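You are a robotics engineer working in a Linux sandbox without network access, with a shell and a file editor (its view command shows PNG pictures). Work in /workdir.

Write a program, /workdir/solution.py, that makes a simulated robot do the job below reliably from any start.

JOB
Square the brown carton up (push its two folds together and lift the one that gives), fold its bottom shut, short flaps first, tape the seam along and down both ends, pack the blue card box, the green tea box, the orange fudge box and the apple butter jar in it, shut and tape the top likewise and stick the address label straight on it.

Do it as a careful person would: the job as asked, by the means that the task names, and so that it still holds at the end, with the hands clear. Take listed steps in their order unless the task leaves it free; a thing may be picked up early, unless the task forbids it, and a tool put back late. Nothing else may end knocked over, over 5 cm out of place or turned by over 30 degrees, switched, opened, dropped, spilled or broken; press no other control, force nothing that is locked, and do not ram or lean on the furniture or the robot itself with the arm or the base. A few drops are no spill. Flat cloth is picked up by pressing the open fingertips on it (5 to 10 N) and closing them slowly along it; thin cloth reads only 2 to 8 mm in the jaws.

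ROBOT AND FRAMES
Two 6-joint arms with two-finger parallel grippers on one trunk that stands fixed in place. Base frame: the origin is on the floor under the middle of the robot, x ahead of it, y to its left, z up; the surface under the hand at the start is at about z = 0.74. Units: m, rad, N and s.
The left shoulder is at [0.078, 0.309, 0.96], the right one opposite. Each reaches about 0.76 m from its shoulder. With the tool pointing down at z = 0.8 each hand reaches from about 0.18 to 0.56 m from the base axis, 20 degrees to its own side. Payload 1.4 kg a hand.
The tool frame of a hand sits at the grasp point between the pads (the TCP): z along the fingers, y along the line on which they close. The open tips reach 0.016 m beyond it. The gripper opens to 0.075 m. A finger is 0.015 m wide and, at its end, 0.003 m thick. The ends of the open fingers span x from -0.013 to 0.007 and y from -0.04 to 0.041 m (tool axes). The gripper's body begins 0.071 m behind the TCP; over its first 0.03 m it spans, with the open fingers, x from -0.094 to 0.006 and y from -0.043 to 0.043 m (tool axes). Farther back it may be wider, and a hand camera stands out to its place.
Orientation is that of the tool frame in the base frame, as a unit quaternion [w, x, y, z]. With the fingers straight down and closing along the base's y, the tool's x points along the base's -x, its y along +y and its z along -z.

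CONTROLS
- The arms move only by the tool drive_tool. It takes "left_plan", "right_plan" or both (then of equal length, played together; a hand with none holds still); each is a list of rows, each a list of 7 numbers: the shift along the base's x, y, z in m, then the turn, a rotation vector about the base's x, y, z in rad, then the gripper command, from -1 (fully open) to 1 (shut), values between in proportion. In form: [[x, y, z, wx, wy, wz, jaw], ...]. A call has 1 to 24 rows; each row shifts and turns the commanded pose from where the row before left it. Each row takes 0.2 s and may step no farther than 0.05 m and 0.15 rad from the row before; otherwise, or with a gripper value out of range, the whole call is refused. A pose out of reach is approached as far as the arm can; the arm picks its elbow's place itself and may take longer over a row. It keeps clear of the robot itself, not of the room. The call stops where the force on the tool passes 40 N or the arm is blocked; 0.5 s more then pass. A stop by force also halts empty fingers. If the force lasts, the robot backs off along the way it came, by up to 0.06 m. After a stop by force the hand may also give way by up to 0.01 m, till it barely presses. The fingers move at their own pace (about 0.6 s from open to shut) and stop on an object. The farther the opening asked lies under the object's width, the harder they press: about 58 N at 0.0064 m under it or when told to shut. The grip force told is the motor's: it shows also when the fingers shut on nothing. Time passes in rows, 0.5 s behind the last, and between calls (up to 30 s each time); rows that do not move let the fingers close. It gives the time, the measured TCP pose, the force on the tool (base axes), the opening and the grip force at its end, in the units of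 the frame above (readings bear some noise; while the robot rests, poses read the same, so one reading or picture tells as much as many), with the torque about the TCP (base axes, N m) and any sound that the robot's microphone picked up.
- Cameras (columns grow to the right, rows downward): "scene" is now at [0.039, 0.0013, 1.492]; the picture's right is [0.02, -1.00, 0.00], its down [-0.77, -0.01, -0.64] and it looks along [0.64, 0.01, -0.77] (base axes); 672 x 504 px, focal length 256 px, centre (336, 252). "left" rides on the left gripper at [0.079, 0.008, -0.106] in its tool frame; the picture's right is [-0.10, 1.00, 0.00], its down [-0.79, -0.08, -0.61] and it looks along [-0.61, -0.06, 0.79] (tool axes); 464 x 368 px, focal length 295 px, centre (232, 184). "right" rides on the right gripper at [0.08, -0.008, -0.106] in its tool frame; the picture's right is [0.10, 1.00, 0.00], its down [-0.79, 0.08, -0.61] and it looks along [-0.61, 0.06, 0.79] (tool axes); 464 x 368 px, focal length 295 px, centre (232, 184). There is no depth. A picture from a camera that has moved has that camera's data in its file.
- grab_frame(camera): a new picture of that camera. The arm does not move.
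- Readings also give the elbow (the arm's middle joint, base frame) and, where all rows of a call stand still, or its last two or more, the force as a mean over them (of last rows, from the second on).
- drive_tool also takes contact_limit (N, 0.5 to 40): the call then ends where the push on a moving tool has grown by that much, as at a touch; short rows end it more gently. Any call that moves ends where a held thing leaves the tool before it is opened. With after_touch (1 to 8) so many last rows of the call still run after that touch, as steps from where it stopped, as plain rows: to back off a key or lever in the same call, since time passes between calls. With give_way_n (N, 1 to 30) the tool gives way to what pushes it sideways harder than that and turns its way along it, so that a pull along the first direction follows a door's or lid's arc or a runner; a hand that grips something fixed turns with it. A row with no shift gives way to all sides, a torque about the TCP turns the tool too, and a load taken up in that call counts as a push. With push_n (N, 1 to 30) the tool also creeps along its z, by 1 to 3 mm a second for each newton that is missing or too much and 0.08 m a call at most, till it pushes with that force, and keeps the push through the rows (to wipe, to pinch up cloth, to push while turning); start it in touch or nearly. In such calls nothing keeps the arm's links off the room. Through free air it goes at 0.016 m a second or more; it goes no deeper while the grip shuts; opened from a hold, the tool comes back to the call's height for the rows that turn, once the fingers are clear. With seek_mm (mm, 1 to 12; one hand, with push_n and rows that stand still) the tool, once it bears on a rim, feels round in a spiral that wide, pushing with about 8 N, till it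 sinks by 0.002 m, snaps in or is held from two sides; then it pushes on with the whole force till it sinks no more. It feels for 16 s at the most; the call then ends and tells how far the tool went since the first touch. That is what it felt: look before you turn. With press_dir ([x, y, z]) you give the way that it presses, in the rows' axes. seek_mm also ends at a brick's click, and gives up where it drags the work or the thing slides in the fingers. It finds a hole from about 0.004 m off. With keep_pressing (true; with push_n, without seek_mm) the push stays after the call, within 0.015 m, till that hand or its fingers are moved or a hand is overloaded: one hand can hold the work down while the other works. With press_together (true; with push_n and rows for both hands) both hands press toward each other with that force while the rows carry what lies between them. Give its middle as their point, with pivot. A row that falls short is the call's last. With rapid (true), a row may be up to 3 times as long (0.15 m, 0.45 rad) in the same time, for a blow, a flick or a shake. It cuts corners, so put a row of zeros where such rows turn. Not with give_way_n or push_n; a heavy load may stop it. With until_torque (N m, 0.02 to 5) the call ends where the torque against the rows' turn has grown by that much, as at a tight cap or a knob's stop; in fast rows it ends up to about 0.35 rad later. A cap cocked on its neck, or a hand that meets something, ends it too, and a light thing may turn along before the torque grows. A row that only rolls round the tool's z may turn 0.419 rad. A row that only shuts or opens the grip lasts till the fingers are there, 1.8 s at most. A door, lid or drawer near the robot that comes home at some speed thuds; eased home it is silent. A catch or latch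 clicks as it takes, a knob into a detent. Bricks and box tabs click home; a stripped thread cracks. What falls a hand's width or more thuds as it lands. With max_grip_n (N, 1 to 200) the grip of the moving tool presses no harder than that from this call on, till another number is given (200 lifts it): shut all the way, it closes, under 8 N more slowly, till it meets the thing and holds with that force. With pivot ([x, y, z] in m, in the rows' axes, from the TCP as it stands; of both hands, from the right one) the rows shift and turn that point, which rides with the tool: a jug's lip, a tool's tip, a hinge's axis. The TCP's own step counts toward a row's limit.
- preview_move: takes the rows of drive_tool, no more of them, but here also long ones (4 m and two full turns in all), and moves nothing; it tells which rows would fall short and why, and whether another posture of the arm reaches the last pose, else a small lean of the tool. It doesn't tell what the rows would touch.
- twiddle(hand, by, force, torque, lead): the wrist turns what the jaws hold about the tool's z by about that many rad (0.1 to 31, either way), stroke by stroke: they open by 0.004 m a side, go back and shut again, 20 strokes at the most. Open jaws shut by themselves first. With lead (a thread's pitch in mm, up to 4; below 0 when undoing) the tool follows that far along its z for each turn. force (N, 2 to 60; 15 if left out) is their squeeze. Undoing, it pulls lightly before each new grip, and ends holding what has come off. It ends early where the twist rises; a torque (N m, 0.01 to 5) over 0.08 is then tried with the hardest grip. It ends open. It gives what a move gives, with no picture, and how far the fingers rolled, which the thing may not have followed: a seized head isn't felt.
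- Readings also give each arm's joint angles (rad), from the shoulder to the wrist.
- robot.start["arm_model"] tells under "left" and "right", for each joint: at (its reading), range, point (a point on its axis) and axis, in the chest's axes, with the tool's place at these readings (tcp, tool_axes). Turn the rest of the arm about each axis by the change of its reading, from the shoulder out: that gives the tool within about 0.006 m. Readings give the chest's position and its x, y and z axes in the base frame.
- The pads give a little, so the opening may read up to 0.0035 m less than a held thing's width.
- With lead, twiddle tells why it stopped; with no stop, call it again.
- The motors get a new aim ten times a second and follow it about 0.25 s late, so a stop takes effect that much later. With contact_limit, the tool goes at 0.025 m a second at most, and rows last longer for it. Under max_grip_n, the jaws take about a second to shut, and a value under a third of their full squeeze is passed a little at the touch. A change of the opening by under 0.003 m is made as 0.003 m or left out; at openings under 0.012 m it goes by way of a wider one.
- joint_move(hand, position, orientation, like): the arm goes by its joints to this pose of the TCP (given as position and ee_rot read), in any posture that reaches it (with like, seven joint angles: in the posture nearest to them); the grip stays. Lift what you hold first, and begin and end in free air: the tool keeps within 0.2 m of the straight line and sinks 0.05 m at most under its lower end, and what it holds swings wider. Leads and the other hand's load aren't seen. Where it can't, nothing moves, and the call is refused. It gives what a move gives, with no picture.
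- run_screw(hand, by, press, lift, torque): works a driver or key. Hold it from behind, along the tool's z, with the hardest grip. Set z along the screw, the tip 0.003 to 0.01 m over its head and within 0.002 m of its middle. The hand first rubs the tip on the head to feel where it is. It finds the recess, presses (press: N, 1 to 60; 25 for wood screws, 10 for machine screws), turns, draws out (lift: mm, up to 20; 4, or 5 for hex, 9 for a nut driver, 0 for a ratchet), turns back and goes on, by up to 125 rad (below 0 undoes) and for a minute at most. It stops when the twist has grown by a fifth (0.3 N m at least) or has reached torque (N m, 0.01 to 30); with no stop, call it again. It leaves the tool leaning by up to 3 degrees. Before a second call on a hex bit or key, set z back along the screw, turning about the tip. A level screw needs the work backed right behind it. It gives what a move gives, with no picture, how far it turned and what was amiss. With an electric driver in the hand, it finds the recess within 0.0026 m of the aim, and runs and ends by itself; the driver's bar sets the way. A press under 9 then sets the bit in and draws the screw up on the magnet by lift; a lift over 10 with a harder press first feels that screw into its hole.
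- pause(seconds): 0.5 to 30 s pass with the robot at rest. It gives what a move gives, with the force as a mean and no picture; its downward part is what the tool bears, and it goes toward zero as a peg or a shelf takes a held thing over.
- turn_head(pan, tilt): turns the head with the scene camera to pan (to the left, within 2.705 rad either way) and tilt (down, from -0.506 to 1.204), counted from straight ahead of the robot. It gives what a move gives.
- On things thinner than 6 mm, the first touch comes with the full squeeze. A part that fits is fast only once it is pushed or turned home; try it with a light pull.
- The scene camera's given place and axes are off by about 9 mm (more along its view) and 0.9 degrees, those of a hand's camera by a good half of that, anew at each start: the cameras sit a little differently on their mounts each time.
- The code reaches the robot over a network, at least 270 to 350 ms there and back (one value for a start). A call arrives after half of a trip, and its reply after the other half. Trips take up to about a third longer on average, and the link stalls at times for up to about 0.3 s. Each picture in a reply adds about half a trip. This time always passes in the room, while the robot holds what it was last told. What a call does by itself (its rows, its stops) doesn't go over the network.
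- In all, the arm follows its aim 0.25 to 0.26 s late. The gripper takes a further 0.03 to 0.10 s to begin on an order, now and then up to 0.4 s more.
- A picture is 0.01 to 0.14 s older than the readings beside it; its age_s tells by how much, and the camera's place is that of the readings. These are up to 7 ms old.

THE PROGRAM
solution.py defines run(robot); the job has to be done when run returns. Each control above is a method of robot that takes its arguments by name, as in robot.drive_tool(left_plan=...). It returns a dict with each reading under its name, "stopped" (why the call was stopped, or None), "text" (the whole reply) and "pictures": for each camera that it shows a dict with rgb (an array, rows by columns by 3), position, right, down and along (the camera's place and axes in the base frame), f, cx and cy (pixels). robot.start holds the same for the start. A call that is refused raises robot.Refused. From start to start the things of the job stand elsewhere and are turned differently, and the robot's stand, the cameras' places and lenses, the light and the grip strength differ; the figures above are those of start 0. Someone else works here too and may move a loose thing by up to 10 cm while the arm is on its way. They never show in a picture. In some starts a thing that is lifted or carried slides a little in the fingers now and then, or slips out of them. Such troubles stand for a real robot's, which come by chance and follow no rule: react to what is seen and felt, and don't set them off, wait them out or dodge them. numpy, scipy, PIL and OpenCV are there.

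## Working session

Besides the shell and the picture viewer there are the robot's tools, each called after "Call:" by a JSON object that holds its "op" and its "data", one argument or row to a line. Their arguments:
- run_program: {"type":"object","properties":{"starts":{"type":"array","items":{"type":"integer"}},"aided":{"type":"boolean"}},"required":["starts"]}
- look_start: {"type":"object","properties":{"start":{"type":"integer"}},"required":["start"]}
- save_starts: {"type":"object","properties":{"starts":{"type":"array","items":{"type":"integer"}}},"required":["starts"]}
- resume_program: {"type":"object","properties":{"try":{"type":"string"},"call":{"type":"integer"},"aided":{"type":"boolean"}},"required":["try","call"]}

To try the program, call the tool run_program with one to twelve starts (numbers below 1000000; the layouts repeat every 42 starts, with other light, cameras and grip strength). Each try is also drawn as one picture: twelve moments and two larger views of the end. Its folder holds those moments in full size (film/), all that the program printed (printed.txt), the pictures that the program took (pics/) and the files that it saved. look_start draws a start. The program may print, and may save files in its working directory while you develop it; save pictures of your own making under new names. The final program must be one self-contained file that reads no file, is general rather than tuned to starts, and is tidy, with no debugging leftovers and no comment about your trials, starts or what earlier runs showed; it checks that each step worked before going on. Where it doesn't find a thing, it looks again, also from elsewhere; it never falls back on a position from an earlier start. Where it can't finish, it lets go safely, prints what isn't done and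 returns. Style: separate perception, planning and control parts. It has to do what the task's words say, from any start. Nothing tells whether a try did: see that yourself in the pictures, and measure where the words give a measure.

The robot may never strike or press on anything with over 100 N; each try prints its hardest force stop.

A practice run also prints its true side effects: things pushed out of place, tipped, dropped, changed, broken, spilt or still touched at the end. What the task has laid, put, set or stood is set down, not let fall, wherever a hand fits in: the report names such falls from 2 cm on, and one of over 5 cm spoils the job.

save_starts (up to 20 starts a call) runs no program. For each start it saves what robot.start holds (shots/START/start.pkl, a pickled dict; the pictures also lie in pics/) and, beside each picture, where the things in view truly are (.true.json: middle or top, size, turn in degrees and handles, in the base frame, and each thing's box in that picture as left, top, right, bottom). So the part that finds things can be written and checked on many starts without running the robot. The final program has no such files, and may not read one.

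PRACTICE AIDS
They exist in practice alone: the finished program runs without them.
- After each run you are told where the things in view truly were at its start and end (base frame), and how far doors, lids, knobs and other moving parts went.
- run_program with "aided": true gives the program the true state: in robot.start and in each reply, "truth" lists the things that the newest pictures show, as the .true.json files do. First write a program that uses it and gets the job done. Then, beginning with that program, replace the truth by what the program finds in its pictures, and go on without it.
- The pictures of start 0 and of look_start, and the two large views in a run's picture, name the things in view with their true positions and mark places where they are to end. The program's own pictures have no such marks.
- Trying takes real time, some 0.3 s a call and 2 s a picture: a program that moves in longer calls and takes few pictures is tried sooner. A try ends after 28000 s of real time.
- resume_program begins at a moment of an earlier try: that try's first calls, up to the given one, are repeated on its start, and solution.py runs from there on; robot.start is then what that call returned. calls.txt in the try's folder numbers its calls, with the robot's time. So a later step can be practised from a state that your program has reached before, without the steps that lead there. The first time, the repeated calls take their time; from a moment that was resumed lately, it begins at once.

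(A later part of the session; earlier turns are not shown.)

Call:
{"op": "resume_program", "data": {
  "try": "077_start19",
  "call": 511,
  "aided": true
}}

```text
start 19: the program ran to its end; ended at 1005 s after 20 calls; force stops 0; side effects: care fudge is still touched; picture: runs/078_start19/film.png
truly, at the start (base frame, m): blue card box middle [0.434, 0.144, 0.75], turned -100.0 degrees; brown carton inside top [0.404, -0.172, 0.823], turned -87.0 degrees; green tea box middle [0.302, 0.18, 0.759], turned 10.0 degrees; orange fudge box middle [0.436, 0.259, 0.755], turned 123.0 degrees; apple butter jar middle [0.615, 0.021, 0.764], turned 136.0 degrees; address label middle [0.565, 0.14, 0.815], turned -90.0 degrees; brown carton left bottom flap middle [0.36, -0.144, 0.748], turned to 0.0 degrees (shut 90.0, open 0.0); brown carton front bottom flap middle [0.358, -0.174, 0.742], turned to 0.0 degrees (shut 90.0, open 0.0); brown carton left wall middle [0.447, -0.14, 0.748], turned to 2.0 degrees (shut 90.0, open 0.0); brown carton back bottom flap middle [0.364, -0.334, 0.751], turned to 0.0 degrees (shut 90.0, open 0.0); brown carton back wall middle [0.456, -0.33, 0.751], turned to 178.0 degrees (shut 90.0, open 0.0); brown carton left top flap middle [0.535, -0.136, 0.748], turned to 0.0 degrees (shut 90.0, open 0.0); brown carton front top flap middle [0.54, -0.166, 0.742], turned to 0.0 degrees (shut 90.0, open 0.0); brown carton back top flap middle [0.547, -0.326, 0.751], turned to 0.0 degrees (shut 90.0, open 0.0); red tape gun middle [0.434, -0.536, 0.769], turned 10.0 degrees; leaflet middle [0.759, -0.22, 0.873], turned -90.0 degrees
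truly, at the end (base frame, m): brown carton middle [0.499, -0.119, 0.792], turned -62.0 degrees; orange fudge box middle [0.316, 0.109, 0.852], turned 154.0 degrees; apple butter jar middle [0.615, 0.021, 0.764], turned 136.0 degrees; address label middle [0.565, 0.14, 0.815], turned -90.0 degrees; brown carton left top flap middle [0.372, -0.056, 0.88], turned to -1.5 degrees (shut 90.0, open 0.0); brown carton front top flap middle [0.498, -0.12, 0.884], turned to 1.4 degrees (shut 90.0, open 0.0); label feeder middle [0.591, 0.14, 0.777], turned -90.0 degrees; brown carton back top flap middle [0.352, -0.193, 0.884], turned to -1.1 degrees (shut 90.0, open 0.0); brown carton back wall middle [0.352, -0.192, 0.792], turned to 88.3 degrees (shut 90.0, open 0.0); brown carton right top flap middle [0.478, -0.254, 0.88], turned to 0.1 degrees (shut 90.0, open 0.0); brown carton right wall middle [0.478, -0.254, 0.792], turned to 91.7 degrees (shut 90.0, open 0.0)
truly, parts that move: brown carton left bottom flap turns from 90 (shut) to 0 (open) degrees: 0 at the start, 0 to 89.9 on the way, 89.8 at the end; brown carton front bottom flap turns from 90 (shut) to 0 (open) degrees: 0 at the start, 0 to 90.2 on the way, 90.1 at the end; brown carton left wall turns from 90 (shut) to 0 (open) degrees: 2 at the start, 2 to 91.7 on the way, 91.7 at the end; brown carton back bottom flap turns from 90 (shut) to 0 (open) degrees: 0 at the start, 0 to 90.2 on the way, 90.1 at the end; brown carton back wall turns from 90 (shut) to 0 (open) degrees: 178 at the start, 88.3 to 178 on the way, 88.3 at the end; brown carton left top flap turns from 90 (shut) to 0 (open) degrees: 0 at the start, -2 to 0.6 on the way, -1.5 at the end; brown carton front top flap turns from 90 (shut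) to 0 (open) degrees: 0 at the start, 0 to 1.5 on the way, 1.4 at the end; brown carton back top flap turns from 90 (shut) to 0 (open) degrees: 0 at the start, -1.1 to 1.1 on the way, -1.1 at the end
0 [0.3072, 0.1263, 0.7791] 0.0473 11.6 None [0.318, 0.111, 0.755] 153.0 0 None
0 [0.3039, 0.1205, 0.7804] 0.0473 11.1 None [0.315, 0.105, 0.756] 153.0 2 None
1 [0.3044, 0.1221, 0.7923] 0.0473 11.3 None [0.315, 0.107, 0.768] 153.0 1 None
2 [0.3041, 0.1215, 0.8049] 0.0473 11.8 None [0.315, 0.106, 0.78] 154.0 1 None
3 [0.3048, 0.1216, 0.8165] 0.0473 11.2 None [0.315, 0.107, 0.792] 154.0 1 None
4 [0.3042, 0.1218, 0.8284] 0.0473 11.4 None [0.315, 0.107, 0.804] 154.0 1 None
5 [0.305, 0.1227, 0.8407] 0.0473 11.6 None [0.316, 0.108, 0.816] 154.0 1 None
6 [0.3053, 0.1221, 0.8515] 0.0473 11.3 None [0.315, 0.108, 0.827] 154.0 1 None
7 [0.3055, 0.1228, 0.864] 0.0473 11.9 None [0.316, 0.108, 0.839] 154.0 1 None
8 [0.3051, 0.1231, 0.8756] 0.0473 11.5 None [0.316, 0.109, 0.852] 154.0 1 None
```

```bash
cd /workdir && python - <<'E'
from dv import *
from core import *
for s,L in logs('077'):
    ims=[]
    for e in L:
        if e['camera']=='right' and e['n'] in (429,477):
            v,S=view_of(e); im=overlay(v,e['pic']['rgb'],[(S.carton,(0,255,0))],1); ims.append(im)
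            for g in GOODS[:2]: ims.append(np.uint8(np.dstack([likeness(v,g)]*3)*255))
    mont(ims,3)
E
```

```text
(no output)
```

View /workdir/v/a.png

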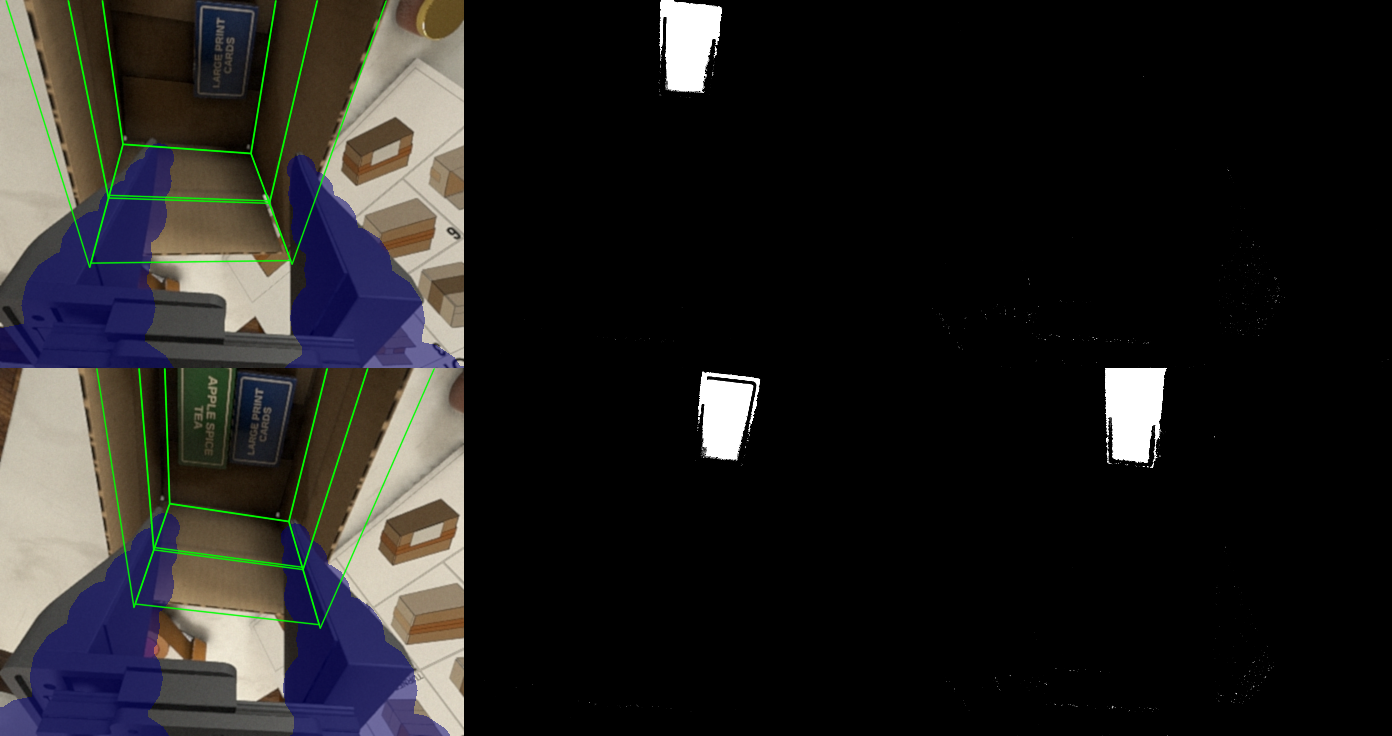

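```bash
cd /workdir
python - <<'E'
from ed import *
sub('80',"""        del scene.goods[name]
        self.eye.confirm(carton, RIGHT)
""","""        del scene.goods[name]
        self.eye.hand_view(RIGHT)
""")
E
python build.py e_job.py 077 "pack the o" "PEEK='pack the a,fold'" TRIES=2 ORACLE=False "STOP='tape the top'"
```

```text
resume 077_start19 call 477 88065
```

Call:
{"op": "resume_program", "data": {
  "try": "077_start19",
  "call": 477,
  "aided": true
}}

```text
start 19: the program ran to its end; ended at 1218 s after 147 calls; force stops 0; side effects: care carton right top is still touched; picture: runs/079_start19/film.png
truly, at the start (base frame, m): blue card box middle [0.434, 0.144, 0.75], turned -100.0 degrees; brown carton inside top [0.404, -0.172, 0.823], turned -87.0 degrees; green tea box middle [0.302, 0.18, 0.759], turned 10.0 degrees; orange fudge box middle [0.436, 0.259, 0.755], turned 123.0 degrees; apple butter jar middle [0.615, 0.021, 0.764], turned 136.0 degrees; address label middle [0.565, 0.14, 0.815], turned -90.0 degrees; brown carton left bottom flap middle [0.36, -0.144, 0.748], turned to 0.0 degrees (shut 90.0, open 0.0); brown carton front bottom flap middle [0.358, -0.174, 0.742], turned to 0.0 degrees (shut 90.0, open 0.0); brown carton left wall middle [0.447, -0.14, 0.748], turned to 2.0 degrees (shut 90.0, open 0.0); brown carton back bottom flap middle [0.364, -0.334, 0.751], turned to 0.0 degrees (shut 90.0, open 0.0); brown carton back wall middle [0.456, -0.33, 0.751], turned to 178.0 degrees (shut 90.0, open 0.0); brown carton left top flap middle [0.535, -0.136, 0.748], turned to 0.0 degrees (shut 90.0, open 0.0); brown carton front top flap middle [0.54, -0.166, 0.742], turned to 0.0 degrees (shut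 90.0, open 0.0); brown carton back top flap middle [0.547, -0.326, 0.751], turned to 0.0 degrees (shut 90.0, open 0.0); red tape gun middle [0.434, -0.536, 0.769], turned 10.0 degrees; leaflet middle [0.759, -0.22, 0.873], turned -90.0 degrees
truly, at the end (base frame, m): brown carton middle [0.123, -0.715, 0.884], turned 163.0 degrees; blue card box middle [0.098, -0.661, 0.828], turned 1.0 degrees; green tea box middle [0.102, -0.605, 0.815], turned -179.0 degrees; orange fudge box middle [0.158, -0.595, 0.788], turned 163.0 degrees; apple butter jar middle [0.147, -0.65, 0.776], turned -118.0 degrees; address label middle [0.565, 0.14, 0.815], turned -90.0 degrees; brown carton right top flap middle [0.09, -0.595, 1.012], turned to -55.4 degrees (shut 90.0, open 0.0); brown carton right wall middle [0.052, -0.618, 0.949], turned to 91.7 degrees (shut 90.0, open 0.0); brown carton back top flap middle [0.183, -0.537, 0.882], turned to -1.4 degrees (shut 90.0, open 0.0); brown carton front top flap middle [0.197, -0.692, 0.932], turned to 1.3 degrees (shut 90.0, open 0.0); brown carton back wall middle [0.108, -0.56, 0.834], turned to 88.3 degrees (shut 90.0, open 0.0); brown carton back bottom flap middle [0.071, -0.611, 0.819], turned to 89.9 degrees (shut 90.0, open 0.0); brown carton front bottom flap middle [0.077, -0.689, 0.846], turned to 89.9 degrees (shut 90.0, open 0.0); brown carton left bottom flap middle [0.118, -0.66, 0.777], turned to 89.7 degrees (shut 90.0, open 0.0); brown carton left top flap middle [0.25, -0.635, 0.815], turned to 1.2 degrees (shut 90.0, open 0.0); brown carton left wall middle [0.179, -0.657, 0.769], turned to 91.7 degrees (shut 90.0, open 0.0)
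truly, parts that move: brown carton left bottom flap turns from 90 (shut) to 0 (open) degrees: 0 at the start, 0 to 89.9 on the way, 89.7 at the end; brown carton front bottom flap turns from 90 (shut) to 0 (open) degrees: 0 at the start, 0 to 90.2 on the way, 89.9 at the end; brown carton left wall turns from 90 (shut) to 0 (open) degrees: 2 at the start, 2 to 91.7 on the way, 91.7 at the end; brown carton back bottom flap turns from 90 (shut) to 0 (open) degrees: 0 at the start, 0 to 90.2 on the way, 89.9 at the end; brown carton back wall turns from 90 (shut) to 0 (open) degrees: 178 at the start, 88.3 to 178 on the way, 88.3 at the end; brown carton left top flap turns from 90 (shut) to 0 (open) degrees: 0 at the start, -1.9 to 10.5 on the way, 1.2 at the end; brown carton front top flap turns from 90 (shut) to 0 (open) degrees: 0 at the start, 0 to 1.5 on the way, 1.3 at the end; brown carton back top flap turns from 90 (shut) to 0 (open) degrees: 0 at the start, -1.8 to 1.1 on the way, -1.4 at the end
 orange fudge box 477 921s
 C 428 -158 28 up s90 [0 0 0 0]  ~ -8,3,-0 
# pack the apple butter jar 521 1018s
 C 420 -161 29 up s90 [0 0 0 0]  ~ -7,2,0 
 ~ apple -11,-1,17
 c 527 apple   11,1,-17 
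   530 take r[0,0,0] 419 -159 29 up s88 [0 0 1 -2]  good 264,58,24 y16 t0
   534 lift r[7,1,14] 417 -160 29 up s88 [0 0 1 -2]  good 254,63,80 y17 t2
   539 . r[1,1,1] 418 -160 29 up s88 [0 0 1 -2]  good 40,258,24 y17 t0
   541 . r[1,0,-2] 418 -160 29 up s88 [0 0 1 -2]  good 40,259,24 y17 t0
   545 . r[2,1,6] 418 -160 29 up s88 [0 0 1 -2]  good 40,259,24 y17 t0
   555 take r[1,0,0] 418 -159 29 up s88 [-1 0 1 -2]  good 40,259,24 y17 t0
   559 lift r[4,2,12] 418 -159 29 up s88 [-1 0 1 0]  good 35,255,84 y16 t1
   568 . r[-1,0,0] 418 -159 29 up s88 [-1 0 1 -2]  good 37,10,65 y-24 t16
   570 . r[4,1,6] 418 -159 29 up s88 [-1 0 1 -2]  good 32,10,56 y-24 t15
   574 . r[0,0,2] 418 -159 29 up s88 [-1 0 1 -2]  good 40,11,51 y-27 t0
# fold the top shut 575 1129s
 C 419 -161 29 up s90 [0 0 0 0]  ~ -8,2,0 
 c 580 carton  6,-0,-0 
   583 take r[0,0,0] 418 -159 29 up s88 [-1 0 1 -2] 
   586 slide r[4,-1,0] 427 -154 32 up s88 [-1 0 1 -2] 
   590 turn r[-4,-3,1] 439 -147 31 up s88 [-1 47 1 -2] 
 C 439 -147 31 up s88 [-1 47 1 -2]  ~ -6,-1,0 
   595 left_in l[0,0,0] 439 -147 31 up s88 [-1 47 1 -2] 
time: 1174.7
left_position: [0.4334, -0.02, 0.9168]
left_ee_rot: [0.462, 0.428, 0.736, -0.248]
left_force: [-3.5, 3.6, 1.2]
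left_wrist_torque: [-0.01, 0.05, -0.06]
left_finger_gap: 0.0559
left_finger_force: 0.1
left_joint angles: [0.606, 0.305, 0.0, 2.117, -0.349, 1.203, -0.23]
left_elbow: [0.1419, 0.2431, 1.2122]
left hand out 
   600 path l[0,0,0] r[0,0,0] 440 -147 30 up s88 [-1 47 1 10] 
Trying to fold the top shut: an arm fell short.
time: 1177.4
left_position: [0.4334, -0.0201, 0.917]
left_ee_rot: [0.462, 0.428, 0.736, -0.248]
left_force: [-2.2, 4.0, 1.3]
left_wrist_torque: [0.02, 0.02, -0.09]
left_finger_gap: 0.0559
left_finger_force: 0.1
left_joint angles: [0.606, 0.305, 0.0, 2.117, -0.347, 1.203, -0.23]
left_elbow: [0.1419, 0.2431, 1.2122]
right_position
   603 . r[0,0,0] 440 -147 30 up s88 [-1 47 1 10] 
Getting the right hand clear: an arm fell short.
   608 . l[-2,9,-4] ypr -81,-9,-58 foot 49,-531,51 
 C 111 -608 -117 ly s88 [-1 -56 1 1] res127 ~ none 
Trying to fold the top shut: not seen.
   619 . r[1,3,-1] ypr -81,-10,-57 foot 52,-525,101 
   623 . l[1,2,-1] ypr -83,-16,-56 foot 63,-571,68 
Not done: fold the top shut; tape the top; stick the label on; put the tape gun back.
```

```bash
cd /workdir && python - <<'E'
from ed import *
import pickle
s=open('src/hook.py').read()
s=s.replace("""print(r['text'][:330])""","""print([l[:400] for l in r['text'].split('\\n') if 'reach' in l])""")
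open('src/hook.py','w').write(s)
C=pickle.load(open('runs/079_start19/calls.pkl','rb'))
for n,name,r,note in C:
    if 594<n<604: print(n,name,{k:r[k] for k in r if k in('time','left_position','left_joint angles','right_joint angles','left_force','heard','stopped') or 'reach' in k})
print(C[-30][2].keys())
E
grep -n -i "reach" runs/079_start19/printed.txt | head; sed -n 596,603p runs/079_start19/calls.txt
```

```text
595 grab_frame {'stopped': None}
596 drive_tool {'stopped': None, 'time': 1171.6, 'left_position': [0.423, -0.0033, 0.9193], 'left_force': [-0.3, 1.6, 1.2], 'left_joint angles': [0.586, 0.243, 0.0, 2.159, -0.291, 1.19, -0.251], 'right_joint angles': [0.567, 0.424, 0.0, 1.895, 0.438, 2.384, -0.164]}
597 drive_tool {'stopped': None, 'time': 1172.6, 'left_position': [0.4279, -0.0125, 0.9183], 'left_force': [-5.2, 4.6, -0.2], 'left_joint angles': [0.599, 0.276, 0.0, 2.136, -0.316, 1.197, -0.241], 'right_joint angles': [0.572, 0.426, 0.0, 1.894, 0.44, 2.384, -0.161]}
598 drive_tool {'stopped': None, 'time': 1173.7, 'left_position': [0.4333, -0.02, 0.9173], 'left_force': [-6.5, 6.8, 0.9], 'left_joint angles': [0.606, 0.305, 0.0, 2.117, -0.347, 1.204, -0.229], 'right_joint angles': [0.574, 0.426, 0.0, 1.894, 0.442, 2.384, -0.159]}
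599 drive_tool {'stopped': None, 'time': 1174.7, 'left_position': [0.4334, -0.02, 0.9168], 'left_force': [-3.5, 3.6, 1.2], 'left_joint angles': [0.606, 0.305, 0.0, 2.117, -0.349, 1.203, -0.23], 'left hand out of reach, approached as far as the arm can': 'row 1 (row 1: the arm would meet the other arm; short by 0.009 m and 0.017 rad)', 'right_joint angles': [0.571, 0.426, 0.0, 1.894, 0.442, 2.384, -0.161]}
600 grab_frame {'stopped': None}
601 drive_tool {'stopped': None, 'time': 1176.3, 'left_position': [0.4334, -0.0201, 0.9169], 'left_force': [-2.3, 4.5, 1.4], 'left_joint angles': [0.606, 0.305, 0.0, 2.117, -0.347, 1.203, -0.23], 'right_joint angles': [0.572, 0.426, 0.0, 1.894, 0.442, 2.384, -0.161]}
602 drive_tool {'stopped': None, 'time': 1177.4, 'left_position': [0.4334, -0.0201, 0.917], 'left_force': [-2.2, 4.0, 1.3], 'left_joint angles': [0.606, 0.305, 0.0, 2.117, -0.347, 1.203, -0.23], 'right_joint angles': [0.572, 0.426, 0.0, 1.894, 0.442, 2.384, -0.161], 'right hand out of reach, approached as far as the arm can': 'row 1 (row 1: the arm would meet the other arm; short by 0.012 m and 0.0 rad)'}
603 grab_frame {'stopped': None}
dict_keys(['stopped', 'taken'])
596 1171.6 s drive_tool
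597 1172.6 s drive_tool
598 1173.7 s drive_tool
599 1174.7 s drive_tool
600 1175.0 s grab_frame
601 1176.3 s drive_tool
602 1177.4 s drive_tool
603 1177.8 s grab_frame
```

```bash
cd /workdir && cat > t_arms.py <<'E'
import sys
from dv import *
from core import *
np.set_printoptions(precision=0,suppress=True,linewidth=200)
def near(r):
    B=[]
    for a in ARMS:
        a.errors=np.zeros(9); B.append(a.balls(joints(r,a),r[a.name+'_finger_gap']))
    d=length(B[0][0][:,None]-B[1][0])-B[0][1][:,None]-B[1][1]; i,j=np.unravel_index(d.argmin(),d.shape)
    return '%.0f(%d,%d)'%(d.min()*1000,i-len(HAND),j-len(HAND)),d.min()
for run in sys.argv[1:]:
    C=pickle.load(open(glob.glob('runs/%s*'%run)[0]+'/calls.pkl','rb')); o=[]
    for n,name,r,note in C:
        if 'left_position' in r:
            t,d=near(r)
            if d<.03: o.append('%d:%s'%(n,t)+('!' if any('reach' in k for k in r) else ''))
    print(run,' '.join(o))
E
python t_arms.py 079 068 073; python - <<'E'
from dv import *
for s,L in logs('079'):
    e=[e for e in L if e['n']==600][0]; cv2.imwrite('v/a.png',cv2.resize(e['pic']['rgb'][60:330,200:560,::-1],None,fx=2.5,fy=2.5,interpolation=cv2.INTER_CUBIC))
E
```

```text
079 598:24(-8,6) 599:25(-8,6)! 601:25(-8,6) 602:25(-8,6)!
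068 149:27(-6,6) 150:26(-6,6) 151:23(-6,6) 152:21(-6,6) 153:23(-6,6) 154:26(-6,5)
073 
```

View /workdir/v/a.png

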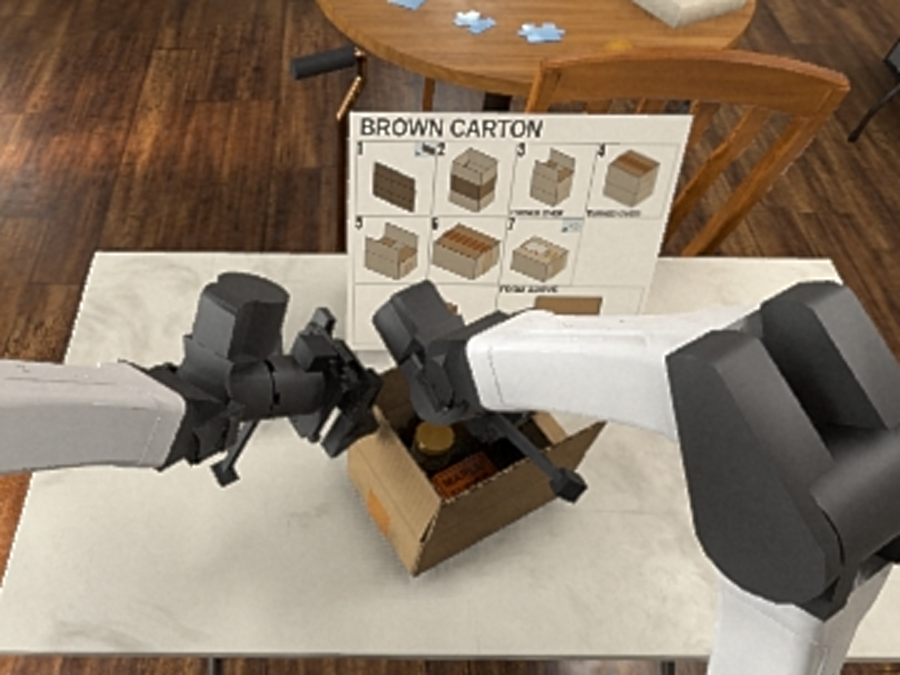

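```bash
cd /workdir && cat > e_self.py <<'E'
def run(robot):
    d=Driver(robot); room=Room([],[]); R=np.random.default_rng(1); out=[]; pairs=[]
    for a in ARMS: d.travel(posture(a,a.solve(V(.36,.22*a.side,1.0),DOWN)[0]),room)
    for shut in (False,True):
        c=Carton(.44,-.14,30,True,90,tail_shut=shut)
        st=plan_steadying(c,c,room); sh=plan_short_flaps(c,room); lo=plan_long_flaps(c,room); ta=plan_taping(c,GUN_GRASP,room)
        pairs+=[(sh.paths[1],st.paths[2][-1:])]*2+[(sh.paths[2],sh.paths[4]),(sh.paths[2],sh.paths[5]),(sh.paths[2],lo.paths[1]),(lo.paths[5],lo.paths[2]),(lo.paths[6],ta.paths[4]),(ta.paths[9],ta.paths[7])]
    while len(out)<420:
        P=[p[R.integers(len(p))] if 0 else p[(k:=R.integers(len(p))):k+1] for p in pairs[R.integers(len(pairs))]]
        T=[turn_of(R.normal(size=3)*.2)@p.turns[0] for p in P]; X=[p.tcp()[0]+R.normal(size=3)*.02+V(0,0,.03) for p in P]
        q=[a.solve(x,t) for a,x,t in zip(ARMS,X,T)]
        if min(m for _,m in q)<.12: continue
        gaps=[P[0].gaps[0],P[1].gaps[0]]
        B=[a.balls(j,g) for a,(j,_),g in zip(ARMS,q,gaps)]; D=length(B[0][0][:,None]-B[1][0])-B[0][1][:,None]-B[1][1]; i,j=np.unravel_index(D.argmin(),D.shape)
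        u=B[1][0][j]-B[0][0][i]; u/=length(u); 
        L=X[0]+np.outer(D.min()-.07+.004*np.arange(23),u)
        if D.min()<-.01 or LEFT.solve(L,np.broadcast_to(T[0],(23,3,3)))[1].min()<.08: continue
        rows={}
        for a,x,t,g in zip(ARMS,(L[0],X[1]),T,gaps):
            jaw=float(1-2*g/OPEN); first=np.r_[x-d.aim[a].origin,turn_between(d.aim[a].axes,t),jaw].tolist()
            rows[a.name+'_plan']=[first]+[[*map(float,u*.004*(a is LEFT)),0,0,0,jaw]]*22
        try: r=robot.preview_move(**rows)
        except robot.Refused as e: print(e); break
        if len(out)<3: print(r['text'][:700])
        out.append((L,X[1],T,gaps,r['text']))
    pickle.dump(out,open('self.pkl','wb'))
E
python build.py e_self.py
```

```text
(no output)
```

Call:
{"op": "run_program", "data": {
  "starts": [19]
}}

```text
start 19: the program ran to its end; ended at 152 s after 422 calls; force stops 0; side effects: none; picture: runs/080_start19/film.png
truly, at the start (base frame, m): blue card box middle [0.434, 0.144, 0.75], turned -100.0 degrees; brown carton inside top [0.404, -0.172, 0.823], turned -87.0 degrees; green tea box middle [0.302, 0.18, 0.759], turned 10.0 degrees; orange fudge box middle [0.436, 0.259, 0.755], turned 123.0 degrees; apple butter jar middle [0.615, 0.021, 0.764], turned 136.0 degrees; address label middle [0.565, 0.14, 0.815], turned -90.0 degrees; brown carton left bottom flap middle [0.36, -0.144, 0.748], turned to 0.0 degrees (shut 90.0, open 0.0); brown carton front bottom flap middle [0.358, -0.174, 0.742], turned to 0.0 degrees (shut 90.0, open 0.0); brown carton left wall middle [0.447, -0.14, 0.748], turned to 2.0 degrees (shut 90.0, open 0.0); brown carton back bottom flap middle [0.364, -0.334, 0.751], turned to 0.0 degrees (shut 90.0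, open 0.0); brown carton back wall middle [0.456, -0.33, 0.751], turned to 178.0 degrees (shut 90.0, open 0.0); brown carton left top flap middle [0.535, -0.136, 0.748], turned to 0.0 degrees (shut 90.0, open 0.0); brown carton front top flap middle [0.54, -0.166, 0.742], turned to 0.0 degrees (shut 90.0, open 0.0); brown carton back top flap middle [0.547, -0.326, 0.751], turned to 0.0 degrees (shut 90.0, open 0.0); red tape gun middle [0.434, -0.536, 0.769], turned 10.0 degrees; leaflet middle [0.759, -0.22, 0.873], turned -90.0 degrees
truly, at the end (base frame, m): blue card box middle [0.434, 0.144, 0.75], turned -100.0 degrees; brown carton inside top [0.404, -0.172, 0.823], turned -87.0 degrees; green tea box middle [0.302, 0.18, 0.759], turned 10.0 degrees; orange fudge box middle [0.436, 0.259, 0.755], turned 123.0 degrees; apple butter jar middle [0.615, 0.021, 0.764], turned 136.0 degrees; address label middle [0.565, 0.14, 0.815], turned -90.0 degrees; brown carton front bottom flap middle [0.358, -0.174, 0.742], turned to 0.0 degrees (shut 90.0, open 0.0); brown carton left bottom flap middle [0.36, -0.144, 0.748], turned to 0.0 degrees (shut 90.0, open 0.0); brown carton back bottom flap middle [0.364, -0.334, 0.751], turned to 0.0 degrees (shut 90.0, open 0.0); brown carton left wall middle [0.447, -0.14, 0.748], turned to 2.0 degrees (shut 90.0, open 0.0); brown carton back wall middle [0.456, -0.33, 0.751], turned to 178.0 degrees (shut 90.0, open 0.0); brown carton left top flap middle [0.535, -0.136, 0.748], turned to 0.0 degrees (shut 90.0, open 0.0); brown carton front top flap middle [0.54, -0.166, 0.742], turned to 0.0 degrees (shut 90.0, open 0.0); brown carton back top flap middle [0.547, -0.326, 0.751], turned to 0.0 degrees (shut 90.0, open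 0.0); label feeder middle [0.591, 0.14, 0.777], turned -90.0 degrees; red tape gun middle [0.434, -0.536, 0.769], turned 10.0 degrees
truly, parts that move: brown carton left bottom flap turns from 90 (shut) to 0 (open) degrees: 0 at the start, 0 to 0 on the way, 0 at the end; brown carton front bottom flap turns from 90 (shut) to 0 (open) degrees: 0 at the start, 0 to 0 on the way, 0 at the end; brown carton left wall turns from 90 (shut) to 0 (open) degrees: 2 at the start, 2 to 2 on the way, 2 at the end; brown carton back bottom flap turns from 90 (shut) to 0 (open) degrees: 0 at the start, 0 to 0 on the way, 0 at the end; brown carton back wall turns from 90 (shut) to 0 (open) degrees: 178 at the start, 178 to 178 on the way, 178 at the end; brown carton left top flap turns from 90 (shut) to 0 (open) degrees: 0 at the start, 0 to 0 on the way, 0 at the end; brown carton front top flap turns from 90 (shut) to 0 (open) degrees: 0 at the start, 0 to 0 on the way, 0 at the end; brown carton back top flap turns from 90 (shut) to 0 (open) degrees: 0 at the start, 0 to 0 on the way, 0 at the end
left hand would fall short: row 18, 19, 20, 21, 22, 23 (row 18: the arm would meet the other arm; short by 0.005 m and 0.0 rad; another posture of the arm reaches the last pose)
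every row is in reach
every row is in reach
```

```bash
cd /workdir && cat > t_self.py <<'E'
import re,collections
from dv import *
from core import *
np.set_printoptions(precision=0,suppress=True,linewidth=200)
O=pickle.load(open('runs/080_start19/self.pkl','rb')); S=collections.defaultdict(list); none=[]
def name(i): 
    i-=len(HAND); return 'fing' if i<-len(HAND)+16 else 'body' if i<-5 else 'neck' if i<-3 else 'cam' if i<0 else 'wrist' if i<3 else 'elb' if i<5 else 'motor' if i<8 else 'fore'
for L,X,T,g,text in O:
    m=re.search(r'\(row (\d+): the arm would meet the other arm',text); k=int(m[1])-1 if m else 22
    if 'short' in text and not m: continue
    B=[a.balls(a.solve(x,t)[0],gg) for a,x,t,gg in zip(ARMS,(L[k],X),T,g)]
    D=length(B[0][0][:,None]-B[1][0])-B[0][1][:,None]-B[1][1]; i,j=np.unravel_index(D.argmin(),D.shape)
    if m: S[name(i),name(j)].append(D.min()*1000)
    else: none.append(D.min()*1000)
for k,v in sorted(S.items()): print(k,len(v),np.percentile(v,[0,25,50,75,90,100]))
print(len(none),np.percentile(none,[0,50,100]))
E
python t_self.py
```

```text
('body', 'body') 1 [-6. -6. -6. -6. -6. -6.]
('body', 'cam') 2 [-18. -17. -16. -15. -14. -14.]
('body', 'motor') 55 [-18. -10.  -6.   4.  10.  22.]
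('body', 'neck') 2 [-6. -6. -6. -6. -6. -6.]
('body', 'wrist') 7 [-6.  0.  2.  4.  9. 14.]
('elb', 'body') 11 [17. 24. 26. 28. 35. 42.]
('elb', 'fing') 1 [41. 41. 41. 41. 41. 41.]
('elb', 'motor') 1 [-3. -3. -3. -3. -3. -3.]
('fing', 'body') 10 [-18. -18. -16.  -8.   0.  21.]
('fing', 'motor') 18 [-18. -14.   4.  10.  18.  20.]
('fing', 'wrist') 2 [-14.  -8.  -2.   4.   8.  10.]
('fore', 'body') 5 [ 7.  9. 13. 22. 25. 28.]
('fore', 'fing') 6 [-5. -3.  3. 10. 20. 27.]
('motor', 'body') 1 [-7. -7. -7. -7. -7. -7.]
('motor', 'fing') 2 [-6. -5. -4. -3. -2. -1.]
('motor', 'motor') 3 [-11.  -9.  -7.  -6.  -6.  -6.]
('wrist', 'fing') 8 [ 5.  7.  8.  9. 10. 11.]
285 [-18. -18.  52.]
```

```bash
cd /workdir && cat > t_pair.py <<'E'
from core import *
import core
np.set_printoptions(precision=0,suppress=True,linewidth=200)
def apart(p,q,aims=False):
    f=lambda p:p.arm.balls((p.aims() if aims else p.joints())[0],p.gaps.max())
    (a,r),(b,s)=f(p),f(q); a=a.reshape(-1,len(r),3); b=b.reshape(-1,len(s),3)
    D=(length(a[:,None,:,None]-b[None,:,None])-r[:,None]-s).min((0,1)); i,j=np.unravel_index(D.argmin(),D.shape); return '%3.0f(%d,%d)'%(D.min()*1000,i-len(HAND),j-len(HAND))
room=Room([],Table(.15,-.2,0).boxes())
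if __name__=='__main__':
  for shut in (False,True):
    for x,y,yaw in((.44,-.15,30),(.40,-.2,28),(.47,-.1,34),(.44,-.22,40),(.42,-.08,22)):
        c=Carton(x,y,yaw,True,90,tail_shut=shut)
        try: p=plan_sealing(c,Table(.15,-.2,0),room).paths
        except Setback as e: print(shut,x,y,yaw,e); continue
        st,sh,lo,ta=p[:4],p[4:11],p[11:18],p[18:]
        print(shut,x,y,yaw,*[apart(a,b)+'/'+apart(a,b,True)[:3] for a,b in((sh[1],st[2][-1:]),(sh[2],sh[4]+sh[5]),(sh[2],lo[1]),(lo[5],lo[2]),(lo[6],ta[2]+ta[3]+ta[4]),(ta[9][-1:],ta[5]+ta[6]+ta[7]))])
E
python t_pair.py
```

```text
False 0.44 -0.15 30  28(-6,6)/ 27  90(-32,-7)/152  81(-32,-32)/117  38(-18,-6)/ 63 139(-8,-17)/151  29(3,-9)/ 22
False 0.4 -0.2 28  20(-6,5)/ 20  90(-32,-7)/159  52(-6,-6)/ 94  32(-18,-6)/ 39 157(-7,-33)/182  55(11,-33)/ 46
False 0.47 -0.1 34  29(-6,6)/ 27  87(-32,-9)/146  81(-32,-32)/113  38(-18,-6)/ 63 139(-8,-17)/151  19(3,-9)/ 12
False 0.44 -0.22 40  45(-30,-9)/ 41  87(-32,-9)/162  52(-6,-6)/102  32(-18,-6)/ 41 157(-7,-33)/186  56(-3,-32)/105
False 0.42 -0.08 22 the left hand has no room for the move
True 0.44 -0.15 30  18(-6,5)/ 18  90(-32,-7)/156  69(-6,-6)/104  29(-18,-6)/ 52 156(-8,-17)/188  42(3,-9)/ 38
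True 0.4 -0.2 28  20(-6,5)/ 20  90(-32,-7)/162  52(-6,-6)/ 98  32(-18,-6)/ 44 157(-7,-33)/188  53(-3,-32)/ 73
True 0.47 -0.1 34  19(-6,5)/ 18  90(-32,-7)/152  81(-32,-32)/115  38(-18,-6)/ 68 139(-8,-17)/159  41(3,-9)/ 29
True 0.44 -0.22 40  29(-6,0)/ 31  87(-32,-9)/168  52(-6,-6)/106  32(-18,-6)/ 45 157(-7,-33)/193  71(11,-32)/ 61
True 0.42 -0.08 22 the left hand has no room for the move
```

```bash
cd /workdir && python - <<'E'
from ed import *
sub('60',"""    lean, along, most = choices((15, 5, 25), (0, -0.02, 0.02), (48, 40))
""","""    lean, along = choices((15, 5, 25), (0, -0.02, 0.02))
    most = steadied(target).right
""")
sub('60',"""choose(((lean - 15) / 20) ** 2 + (48 - most) / 4,""","""choose(((lean - 15) / 20) ** 2,""")
sub('60',"""def plan_steadying(""","""def steadied(carton):
    return replace(carton, shear=90, right=25 if carton.tail_shut else 39)


def plan_steadying(""")
sub('60',"folds the flap half way.","folds the flap part way.")
sub('80',"[replace(target, shear=90, right=45)]","[steadied(target)]")
sub('50',"- radius - 0.008)","- radius - 0.016)")
sub('20',"0.04, 0.062, 0.05,","0.04, 0.075, 0.05,")
E
python build.py && python t_pair.py
```

```text
False 0.44 -0.15 30 the left hand has no room for the move
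False 0.4 -0.2 28  58(-6,5)/ 58  90(-32,-7)/159  52(-6,-6)/ 94  32(-18,-6)/ 39 157(-7,-33)/182  48(3,-9)/ 39
False 0.47 -0.1 34 the left hand has no room for the move
False 0.44 -0.22 40  64(-6,0)/ 64  87(-32,-9)/162  52(-6,-6)/102  32(-18,-6)/ 41 157(-7,-33)/186  56(-3,-32)/105
False 0.42 -0.08 22 the left hand has no room for the move
True 0.44 -0.15 30 107(-18,-13)/105  90(-32,-7)/156  69(-6,-6)/104  47(-18,-6)/ 62 157(-7,-33)/187  35(3,-9)/ 23
True 0.4 -0.2 28 107(-18,-13)/105  90(-32,-7)/162  52(-6,-6)/ 98  32(-18,-6)/ 44 157(-7,-33)/188  53(-3,-32)/ 60
True 0.47 -0.1 34 105(-18,-9)/106  90(-32,-7)/152  81(-32,-32)/115  45(-18,-6)/ 69 156(-8,-17)/187  28(3,-9)/ 16
True 0.44 -0.22 40 107(-18,-13)/104  87(-32,-9)/168  52(-6,-6)/106  32(-18,-6)/ 45 157(-7,-33)/193  73(-8,-32)/ 81
True 0.42 -0.08 22 the left hand has no room for the move
```

```bash
cd /workdir && python - <<'E'
s=open('e_self.py').read()
a=s.index("    for shut in"); b=s.index("    while len(out)")
s=s[:a]+"""    Room.clearance0=Room.clearance; Arm.RADII[3]=.05
    for shut,x,y,yaw in ((False,.44,-.15,30),(True,.44,-.15,30),(False,.47,-.1,34),(True,.47,-.1,34),(False,.4,-.2,28)):
        ta=plan_taping(Carton(x,y,yaw,True,90,tail_shut=shut),GUN_GRASP,room); pairs+=[(ta.paths[9],ta.paths[7][:2])]
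    Arm.RADII[3]=.062
"""+s[b:]
s=s.replace("normal(size=3)*.2","normal(size=3)*.1").replace("len(out)<420","len(out)<300").replace("if len(out)<3: print(r['text'][:700])","pass")
s=s.replace("""        L=X[0]+np.outer(D.min()-.07+.004*np.arange(23),u)
        if D.min()<-.01 or LEFT.solve(L,np.broadcast_to(T[0],(23,3,3)))[1].min()<.08: continue""","""        L=X[1]-np.outer(D.min()-.07+.004*np.arange(23),u)
        if D.min()<-.01 or RIGHT.solve(L,np.broadcast_to(T[1],(23,3,3)))[1].min()<.03: continue""")
s=s.replace("(L[0],X[1]),T","(X[0],L[0]),T").replace("u*.004*(a is LEFT)","-u*.004*(a is RIGHT)").replace("out.append((L,X[1]","out.append((L,X[0]").replace("<.12: continue","<.04: continue")
open('e_self2.py','w').write(s)
E
python build.py e_self2.py
```

```text
(no output)
```

Call:
{"op": "run_program", "data": {
  "starts": [19]
}}

```text
start 19: the program crashed; ended at 4 s after 2 calls; force stops 0; side effects: none; picture: runs/081_start19/film.png
truly, at the start (base frame, m): blue card box middle [0.434, 0.144, 0.75], turned -100.0 degrees; brown carton inside top [0.404, -0.172, 0.823], turned -87.0 degrees; green tea box middle [0.302, 0.18, 0.759], turned 10.0 degrees; orange fudge box middle [0.436, 0.259, 0.755], turned 123.0 degrees; apple butter jar middle [0.615, 0.021, 0.764], turned 136.0 degrees; address label middle [0.565, 0.14, 0.815], turned -90.0 degrees; brown carton left bottom flap middle [0.36, -0.144, 0.748], turned to 0.0 degrees (shut 90.0, open 0.0); brown carton front bottom flap middle [0.358, -0.174, 0.742], turned to 0.0 degrees (shut 90.0, open 0.0); brown carton left wall middle [0.447, -0.14, 0.748], turned to 2.0 degrees (shut 90.0, open 0.0); brown carton back bottom flap middle [0.364, -0.334, 0.751],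 turned to 0.0 degrees (shut 90.0, open 0.0); brown carton back wall middle [0.456, -0.33, 0.751], turned to 178.0 degrees (shut 90.0, open 0.0); brown carton left top flap middle [0.535, -0.136, 0.748], turned to 0.0 degrees (shut 90.0, open 0.0); brown carton front top flap middle [0.54, -0.166, 0.742], turned to 0.0 degrees (shut 90.0, open 0.0); brown carton back top flap middle [0.547, -0.326, 0.751], turned to 0.0 degrees (shut 90.0, open 0.0); red tape gun middle [0.434, -0.536, 0.769], turned 10.0 degrees; leaflet middle [0.759, -0.22, 0.873], turned -90.0 degrees
truly, at the end (base frame, m): blue card box middle [0.434, 0.144, 0.75], turned -100.0 degrees; brown carton inside top [0.404, -0.172, 0.823], turned -87.0 degrees; green tea box middle [0.302, 0.18, 0.759], turned 10.0 degrees; orange fudge box middle [0.436, 0.259, 0.755], turned 123.0 degrees; apple butter jar middle [0.615, 0.021, 0.764], turned 136.0 degrees; address label middle [0.565, 0.14, 0.815], turned -90.0 degrees; brown carton front bottom flap middle [0.358, -0.174, 0.742], turned to 0.0 degrees (shut 90.0, open 0.0); brown carton left bottom flap middle [0.36, -0.144, 0.748], turned to 0.0 degrees (shut 90.0, open 0.0); brown carton back bottom flap middle [0.364, -0.334, 0.751], turned to 0.0 degrees (shut 90.0, open 0.0); brown carton left wall middle [0.447, -0.14, 0.748], turned to 2.0 degrees (shut 90.0, open 0.0); brown carton back wall middle [0.456, -0.33, 0.751], turned to 178.0 degrees (shut 90.0, open 0.0); brown carton left top flap middle [0.535, -0.136, 0.748], turned to 0.0 degrees (shut 90.0, open 0.0); brown carton front top flap middle [0.54, -0.166, 0.742], turned to 0.0 degrees (shut 90.0, open 0.0); brown carton back top flap middle [0.547, -0.326, 0.751], turned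 to 0.0 degrees (shut 90.0, open 0.0); label feeder middle [0.591, 0.14, 0.777], turned -90.0 degrees; red tape gun middle [0.434, -0.536, 0.769], turned 10.0 degrees
truly, parts that move: brown carton left bottom flap turns from 90 (shut) to 0 (open) degrees: 0 at the start, 0 to 0 on the way, 0 at the end; brown carton front bottom flap turns from 90 (shut) to 0 (open) degrees: 0 at the start, 0 to 0 on the way, 0 at the end; brown carton left wall turns from 90 (shut) to 0 (open) degrees: 2 at the start, 2 to 2 on the way, 2 at the end; brown carton back bottom flap turns from 90 (shut) to 0 (open) degrees: 0 at the start, 0 to 0 on the way, 0 at the end; brown carton back wall turns from 90 (shut) to 0 (open) degrees: 178 at the start, 178 to 178 on the way, 178 at the end; brown carton left top flap turns from 90 (shut) to 0 (open) degrees: 0 at the start, 0 to 0 on the way, 0 at the end; brown carton front top flap turns from 90 (shut) to 0 (open) degrees: 0 at the start, 0 to 0 on the way, 0 at the end; brown carton back top flap turns from 90 (shut) to 0 (open) degrees: 0 at the start, 0 to 0 on the way, 0 at the end
Traceback (most recent call last):
  File "solution.py", line 2512, in run
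    ta=plan_taping(Carton(x,y,yaw,True,90,tail_shut=shut),GUN_GRASP,room); pairs+=[(ta.paths[9],ta.paths[7][:2])]
  File "solution.py", line 1484, in plan_taping
    return plan + choose(10 * (0.05 - y) + (tilt - 45) / 50, (room.beside(gun.divided([4, 3]), plan.paths[8]), press))
                  ~~~~~~^^^^^^^^^^^^^^^^^^^^^^^^^^^^^^^^^^^^^^^^^^^^^^^^^^^^^^^^^^^^^^^^^^^^^^^^^^^^^^^^^^^^^^^^^^^^^^
  File "solution.py", line 1111, in choose
    raise Setback(f'the {arm.name} hand has no {"room" if order else "reach"} for the move')
<run_path>.Setback: the left hand has no room for the move
```

```bash
cd /workdir && python - <<'E'
from ed import *
sub('50',"- radius - 0.016)","- radius - self.ARMS_APART)")
sub('50',"    MARGIN = 0.03\n","    MARGIN, ARMS_APART = 0.03, 0.016\n")
s=open('e_self2.py').read().replace("Room.clearance0=Room.clearance; Arm.RADII[3]=.05","Room.ARMS_APART=.004; Arm.RADII[3]=.062")
open('e_self2.py','w').write(s)
E
python build.py e_self2.py && python - <<'E'
import runpy,pickle
from core import *
Room.ARMS_APART=.004; Arm.RADII[3]=.062
from t_pair import apart
room=Room([],[])
for shut,x,y,yaw in ((False,.44,-.15,30),(True,.44,-.15,30),(False,.47,-.1,34),(True,.47,-.1,34),(False,.4,-.2,28)):
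    ta=plan_taping(Carton(x,y,yaw,True,90,tail_shut=shut),GUN_GRASP,room).paths; print([apart(ta[9][-1:],ta[k]) for k in range(4,9)],ta[9].turns[0][:,2].round(2),len(HAND))
    print((LEFT.chain(ta[9].joints()[0][-1])[2]*1000).round(),(ta[7].tcp()*1000).round())
E
```

```text
['169(-8,-33)', ' 62(11,-33)', ' 29(3,-9)', ' 33(3,-9)', ' 50(3,-9)'] [-0. -1. -0.] 33
[[  60.  300.  960.]
 [  78.  291.  960.]
 [ 239.  204. 1150.]
 [ 457.   88. 1099.]
 [ 498.   66. 1042.]
 [ 498.   66. 1042.]] [[ 322.   62. 1076.]
 [ 322.   62. 1034.]
 [ 347.   19. 1061.]]
['139(-3,-33)', ' 72(3,-9)', ' 42(3,-9)', ' 47(3,-9)', ' 57(3,-9)'] [-0. -1. -1.] 33
[[  60.  300.  960.]
 [  78.  291.  960.]
 [ 281.  190. 1095.]
 [ 496.   84. 1015.]
 [ 508.   78.  943.]
 [ 508.   78.  943.]] [[322.  62. 997.]
 [322.  62. 955.]
 [347.  19. 982.]]
['169(-8,-33)', ' 58(11,-33)', ' 19(3,-9)', ' 23(3,-9)', ' 39(3,-9)'] [ 0. -1. -0.] 33
[[  60.  300.  960.]
 [  79.  293.  960.]
 [ 243.  227. 1156.]
 [ 471.  136. 1101.]
 [ 513.  119. 1042.]
 [ 513.  119. 1042.]] [[ 337.  104. 1076.]
 [ 337.  104. 1034.]
 [ 366.   62. 1061.]]
['169(-8,-33)', ' 61(11,-33)', ' 41(3,-9)', ' 54(3,-7)', ' 52(10,-33)'] [ 0. -1. -0.] 33
[[  60.  300.  960.]
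 [  79.  293.  960.]
 [ 262.  219. 1135.]
 [ 471.  136. 1022.]
 [ 513.  119.  963.]
 [ 513.  119.  963.]] [[337. 104. 997.]
 [337. 104. 955.]
 [366.  62. 982.]]
['170(-8,-33)', ' 76(11,-33)', ' 55(11,-33)', ' 60(11,-32)', ' 71(11,-32)'] [-0. -1. -0.] 33
[[  60.  300.  960.]
 [  76.  288.  960.]
 [ 223.  185. 1153.]
 [ 424.   43. 1096.]
 [ 465.   14. 1042.]
 [ 465.   14. 1042.]] [[ 294.    9. 1082.]
 [ 294.    9. 1040.]
 [ 316.  -34. 1063.]]
```

Call:
{"op": "run_program", "data": {
  "starts": [19]
}}

```text
start 19: the program ran to its end; ended at 109 s after 302 calls; force stops 0; side effects: none; picture: runs/082_start19/film.png
truly, at the start (base frame, m): blue card box middle [0.434, 0.144, 0.75], turned -100.0 degrees; brown carton inside top [0.404, -0.172, 0.823], turned -87.0 degrees; green tea box middle [0.302, 0.18, 0.759], turned 10.0 degrees; orange fudge box middle [0.436, 0.259, 0.755], turned 123.0 degrees; apple butter jar middle [0.615, 0.021, 0.764], turned 136.0 degrees; address label middle [0.565, 0.14, 0.815], turned -90.0 degrees; brown carton left bottom flap middle [0.36, -0.144, 0.748], turned to 0.0 degrees (shut 90.0, open 0.0); brown carton front bottom flap middle [0.358, -0.174, 0.742], turned to 0.0 degrees (shut 90.0, open 0.0); brown carton left wall middle [0.447, -0.14, 0.748], turned to 2.0 degrees (shut 90.0, open 0.0); brown carton back bottom flap middle [0.364, -0.334, 0.751], turned to 0.0 degrees (shut 90.0, open 0.0); brown carton back wall middle [0.456, -0.33, 0.751], turned to 178.0 degrees (shut 90.0, open 0.0); brown carton left top flap middle [0.535, -0.136, 0.748], turned to 0.0 degrees (shut 90.0, open 0.0); brown carton front top flap middle [0.54, -0.166, 0.742], turned to 0.0 degrees (shut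 90.0, open 0.0); brown carton back top flap middle [0.547, -0.326, 0.751], turned to 0.0 degrees (shut 90.0, open 0.0); red tape gun middle [0.434, -0.536, 0.769], turned 10.0 degrees; leaflet middle [0.759, -0.22, 0.873], turned -90.0 degrees
truly, at the end (base frame, m): blue card box middle [0.434, 0.144, 0.75], turned -100.0 degrees; brown carton inside top [0.404, -0.172, 0.823], turned -87.0 degrees; green tea box middle [0.302, 0.18, 0.759], turned 10.0 degrees; orange fudge box middle [0.436, 0.259, 0.755], turned 123.0 degrees; apple butter jar middle [0.615, 0.021, 0.764], turned 136.0 degrees; address label middle [0.565, 0.14, 0.815], turned -90.0 degrees; brown carton front bottom flap middle [0.358, -0.174, 0.742], turned to 0.0 degrees (shut 90.0, open 0.0); brown carton left bottom flap middle [0.36, -0.144, 0.748], turned to 0.0 degrees (shut 90.0, open 0.0); brown carton back bottom flap middle [0.364, -0.334, 0.751], turned to 0.0 degrees (shut 90.0, open 0.0); brown carton left wall middle [0.447, -0.14, 0.748], turned to 2.0 degrees (shut 90.0, open 0.0); brown carton back wall middle [0.456, -0.33, 0.751], turned to 178.0 degrees (shut 90.0, open 0.0); brown carton left top flap middle [0.535, -0.136, 0.748], turned to 0.0 degrees (shut 90.0, open 0.0); brown carton front top flap middle [0.54, -0.166, 0.742], turned to 0.0 degrees (shut 90.0, open 0.0); brown carton back top flap middle [0.547, -0.326, 0.751], turned to 0.0 degrees (shut 90.0, open 0.0); label feeder middle [0.591, 0.14, 0.777], turned -90.0 degrees; red tape gun middle [0.434, -0.536, 0.769], turned 10.0 degrees
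truly, parts that move: brown carton left bottom flap turns from 90 (shut) to 0 (open) degrees: 0 at the start, 0 to 0 on the way, 0 at the end; brown carton front bottom flap turns from 90 (shut) to 0 (open) degrees: 0 at the start, 0 to 0 on the way, 0 at the end; brown carton left wall turns from 90 (shut) to 0 (open) degrees: 2 at the start, 2 to 2 on the way, 2 at the end; brown carton back bottom flap turns from 90 (shut) to 0 (open) degrees: 0 at the start, 0 to 0 on the way, 0 at the end; brown carton back wall turns from 90 (shut) to 0 (open) degrees: 178 at the start, 178 to 178 on the way, 178 at the end; brown carton left top flap turns from 90 (shut) to 0 (open) degrees: 0 at the start, 0 to 0 on the way, 0 at the end; brown carton front top flap turns from 90 (shut) to 0 (open) degrees: 0 at the start, 0 to 0 on the way, 0 at the end; brown carton back top flap turns from 90 (shut) to 0 (open) degrees: 0 at the start, 0 to 0 on the way, 0 at the end
```

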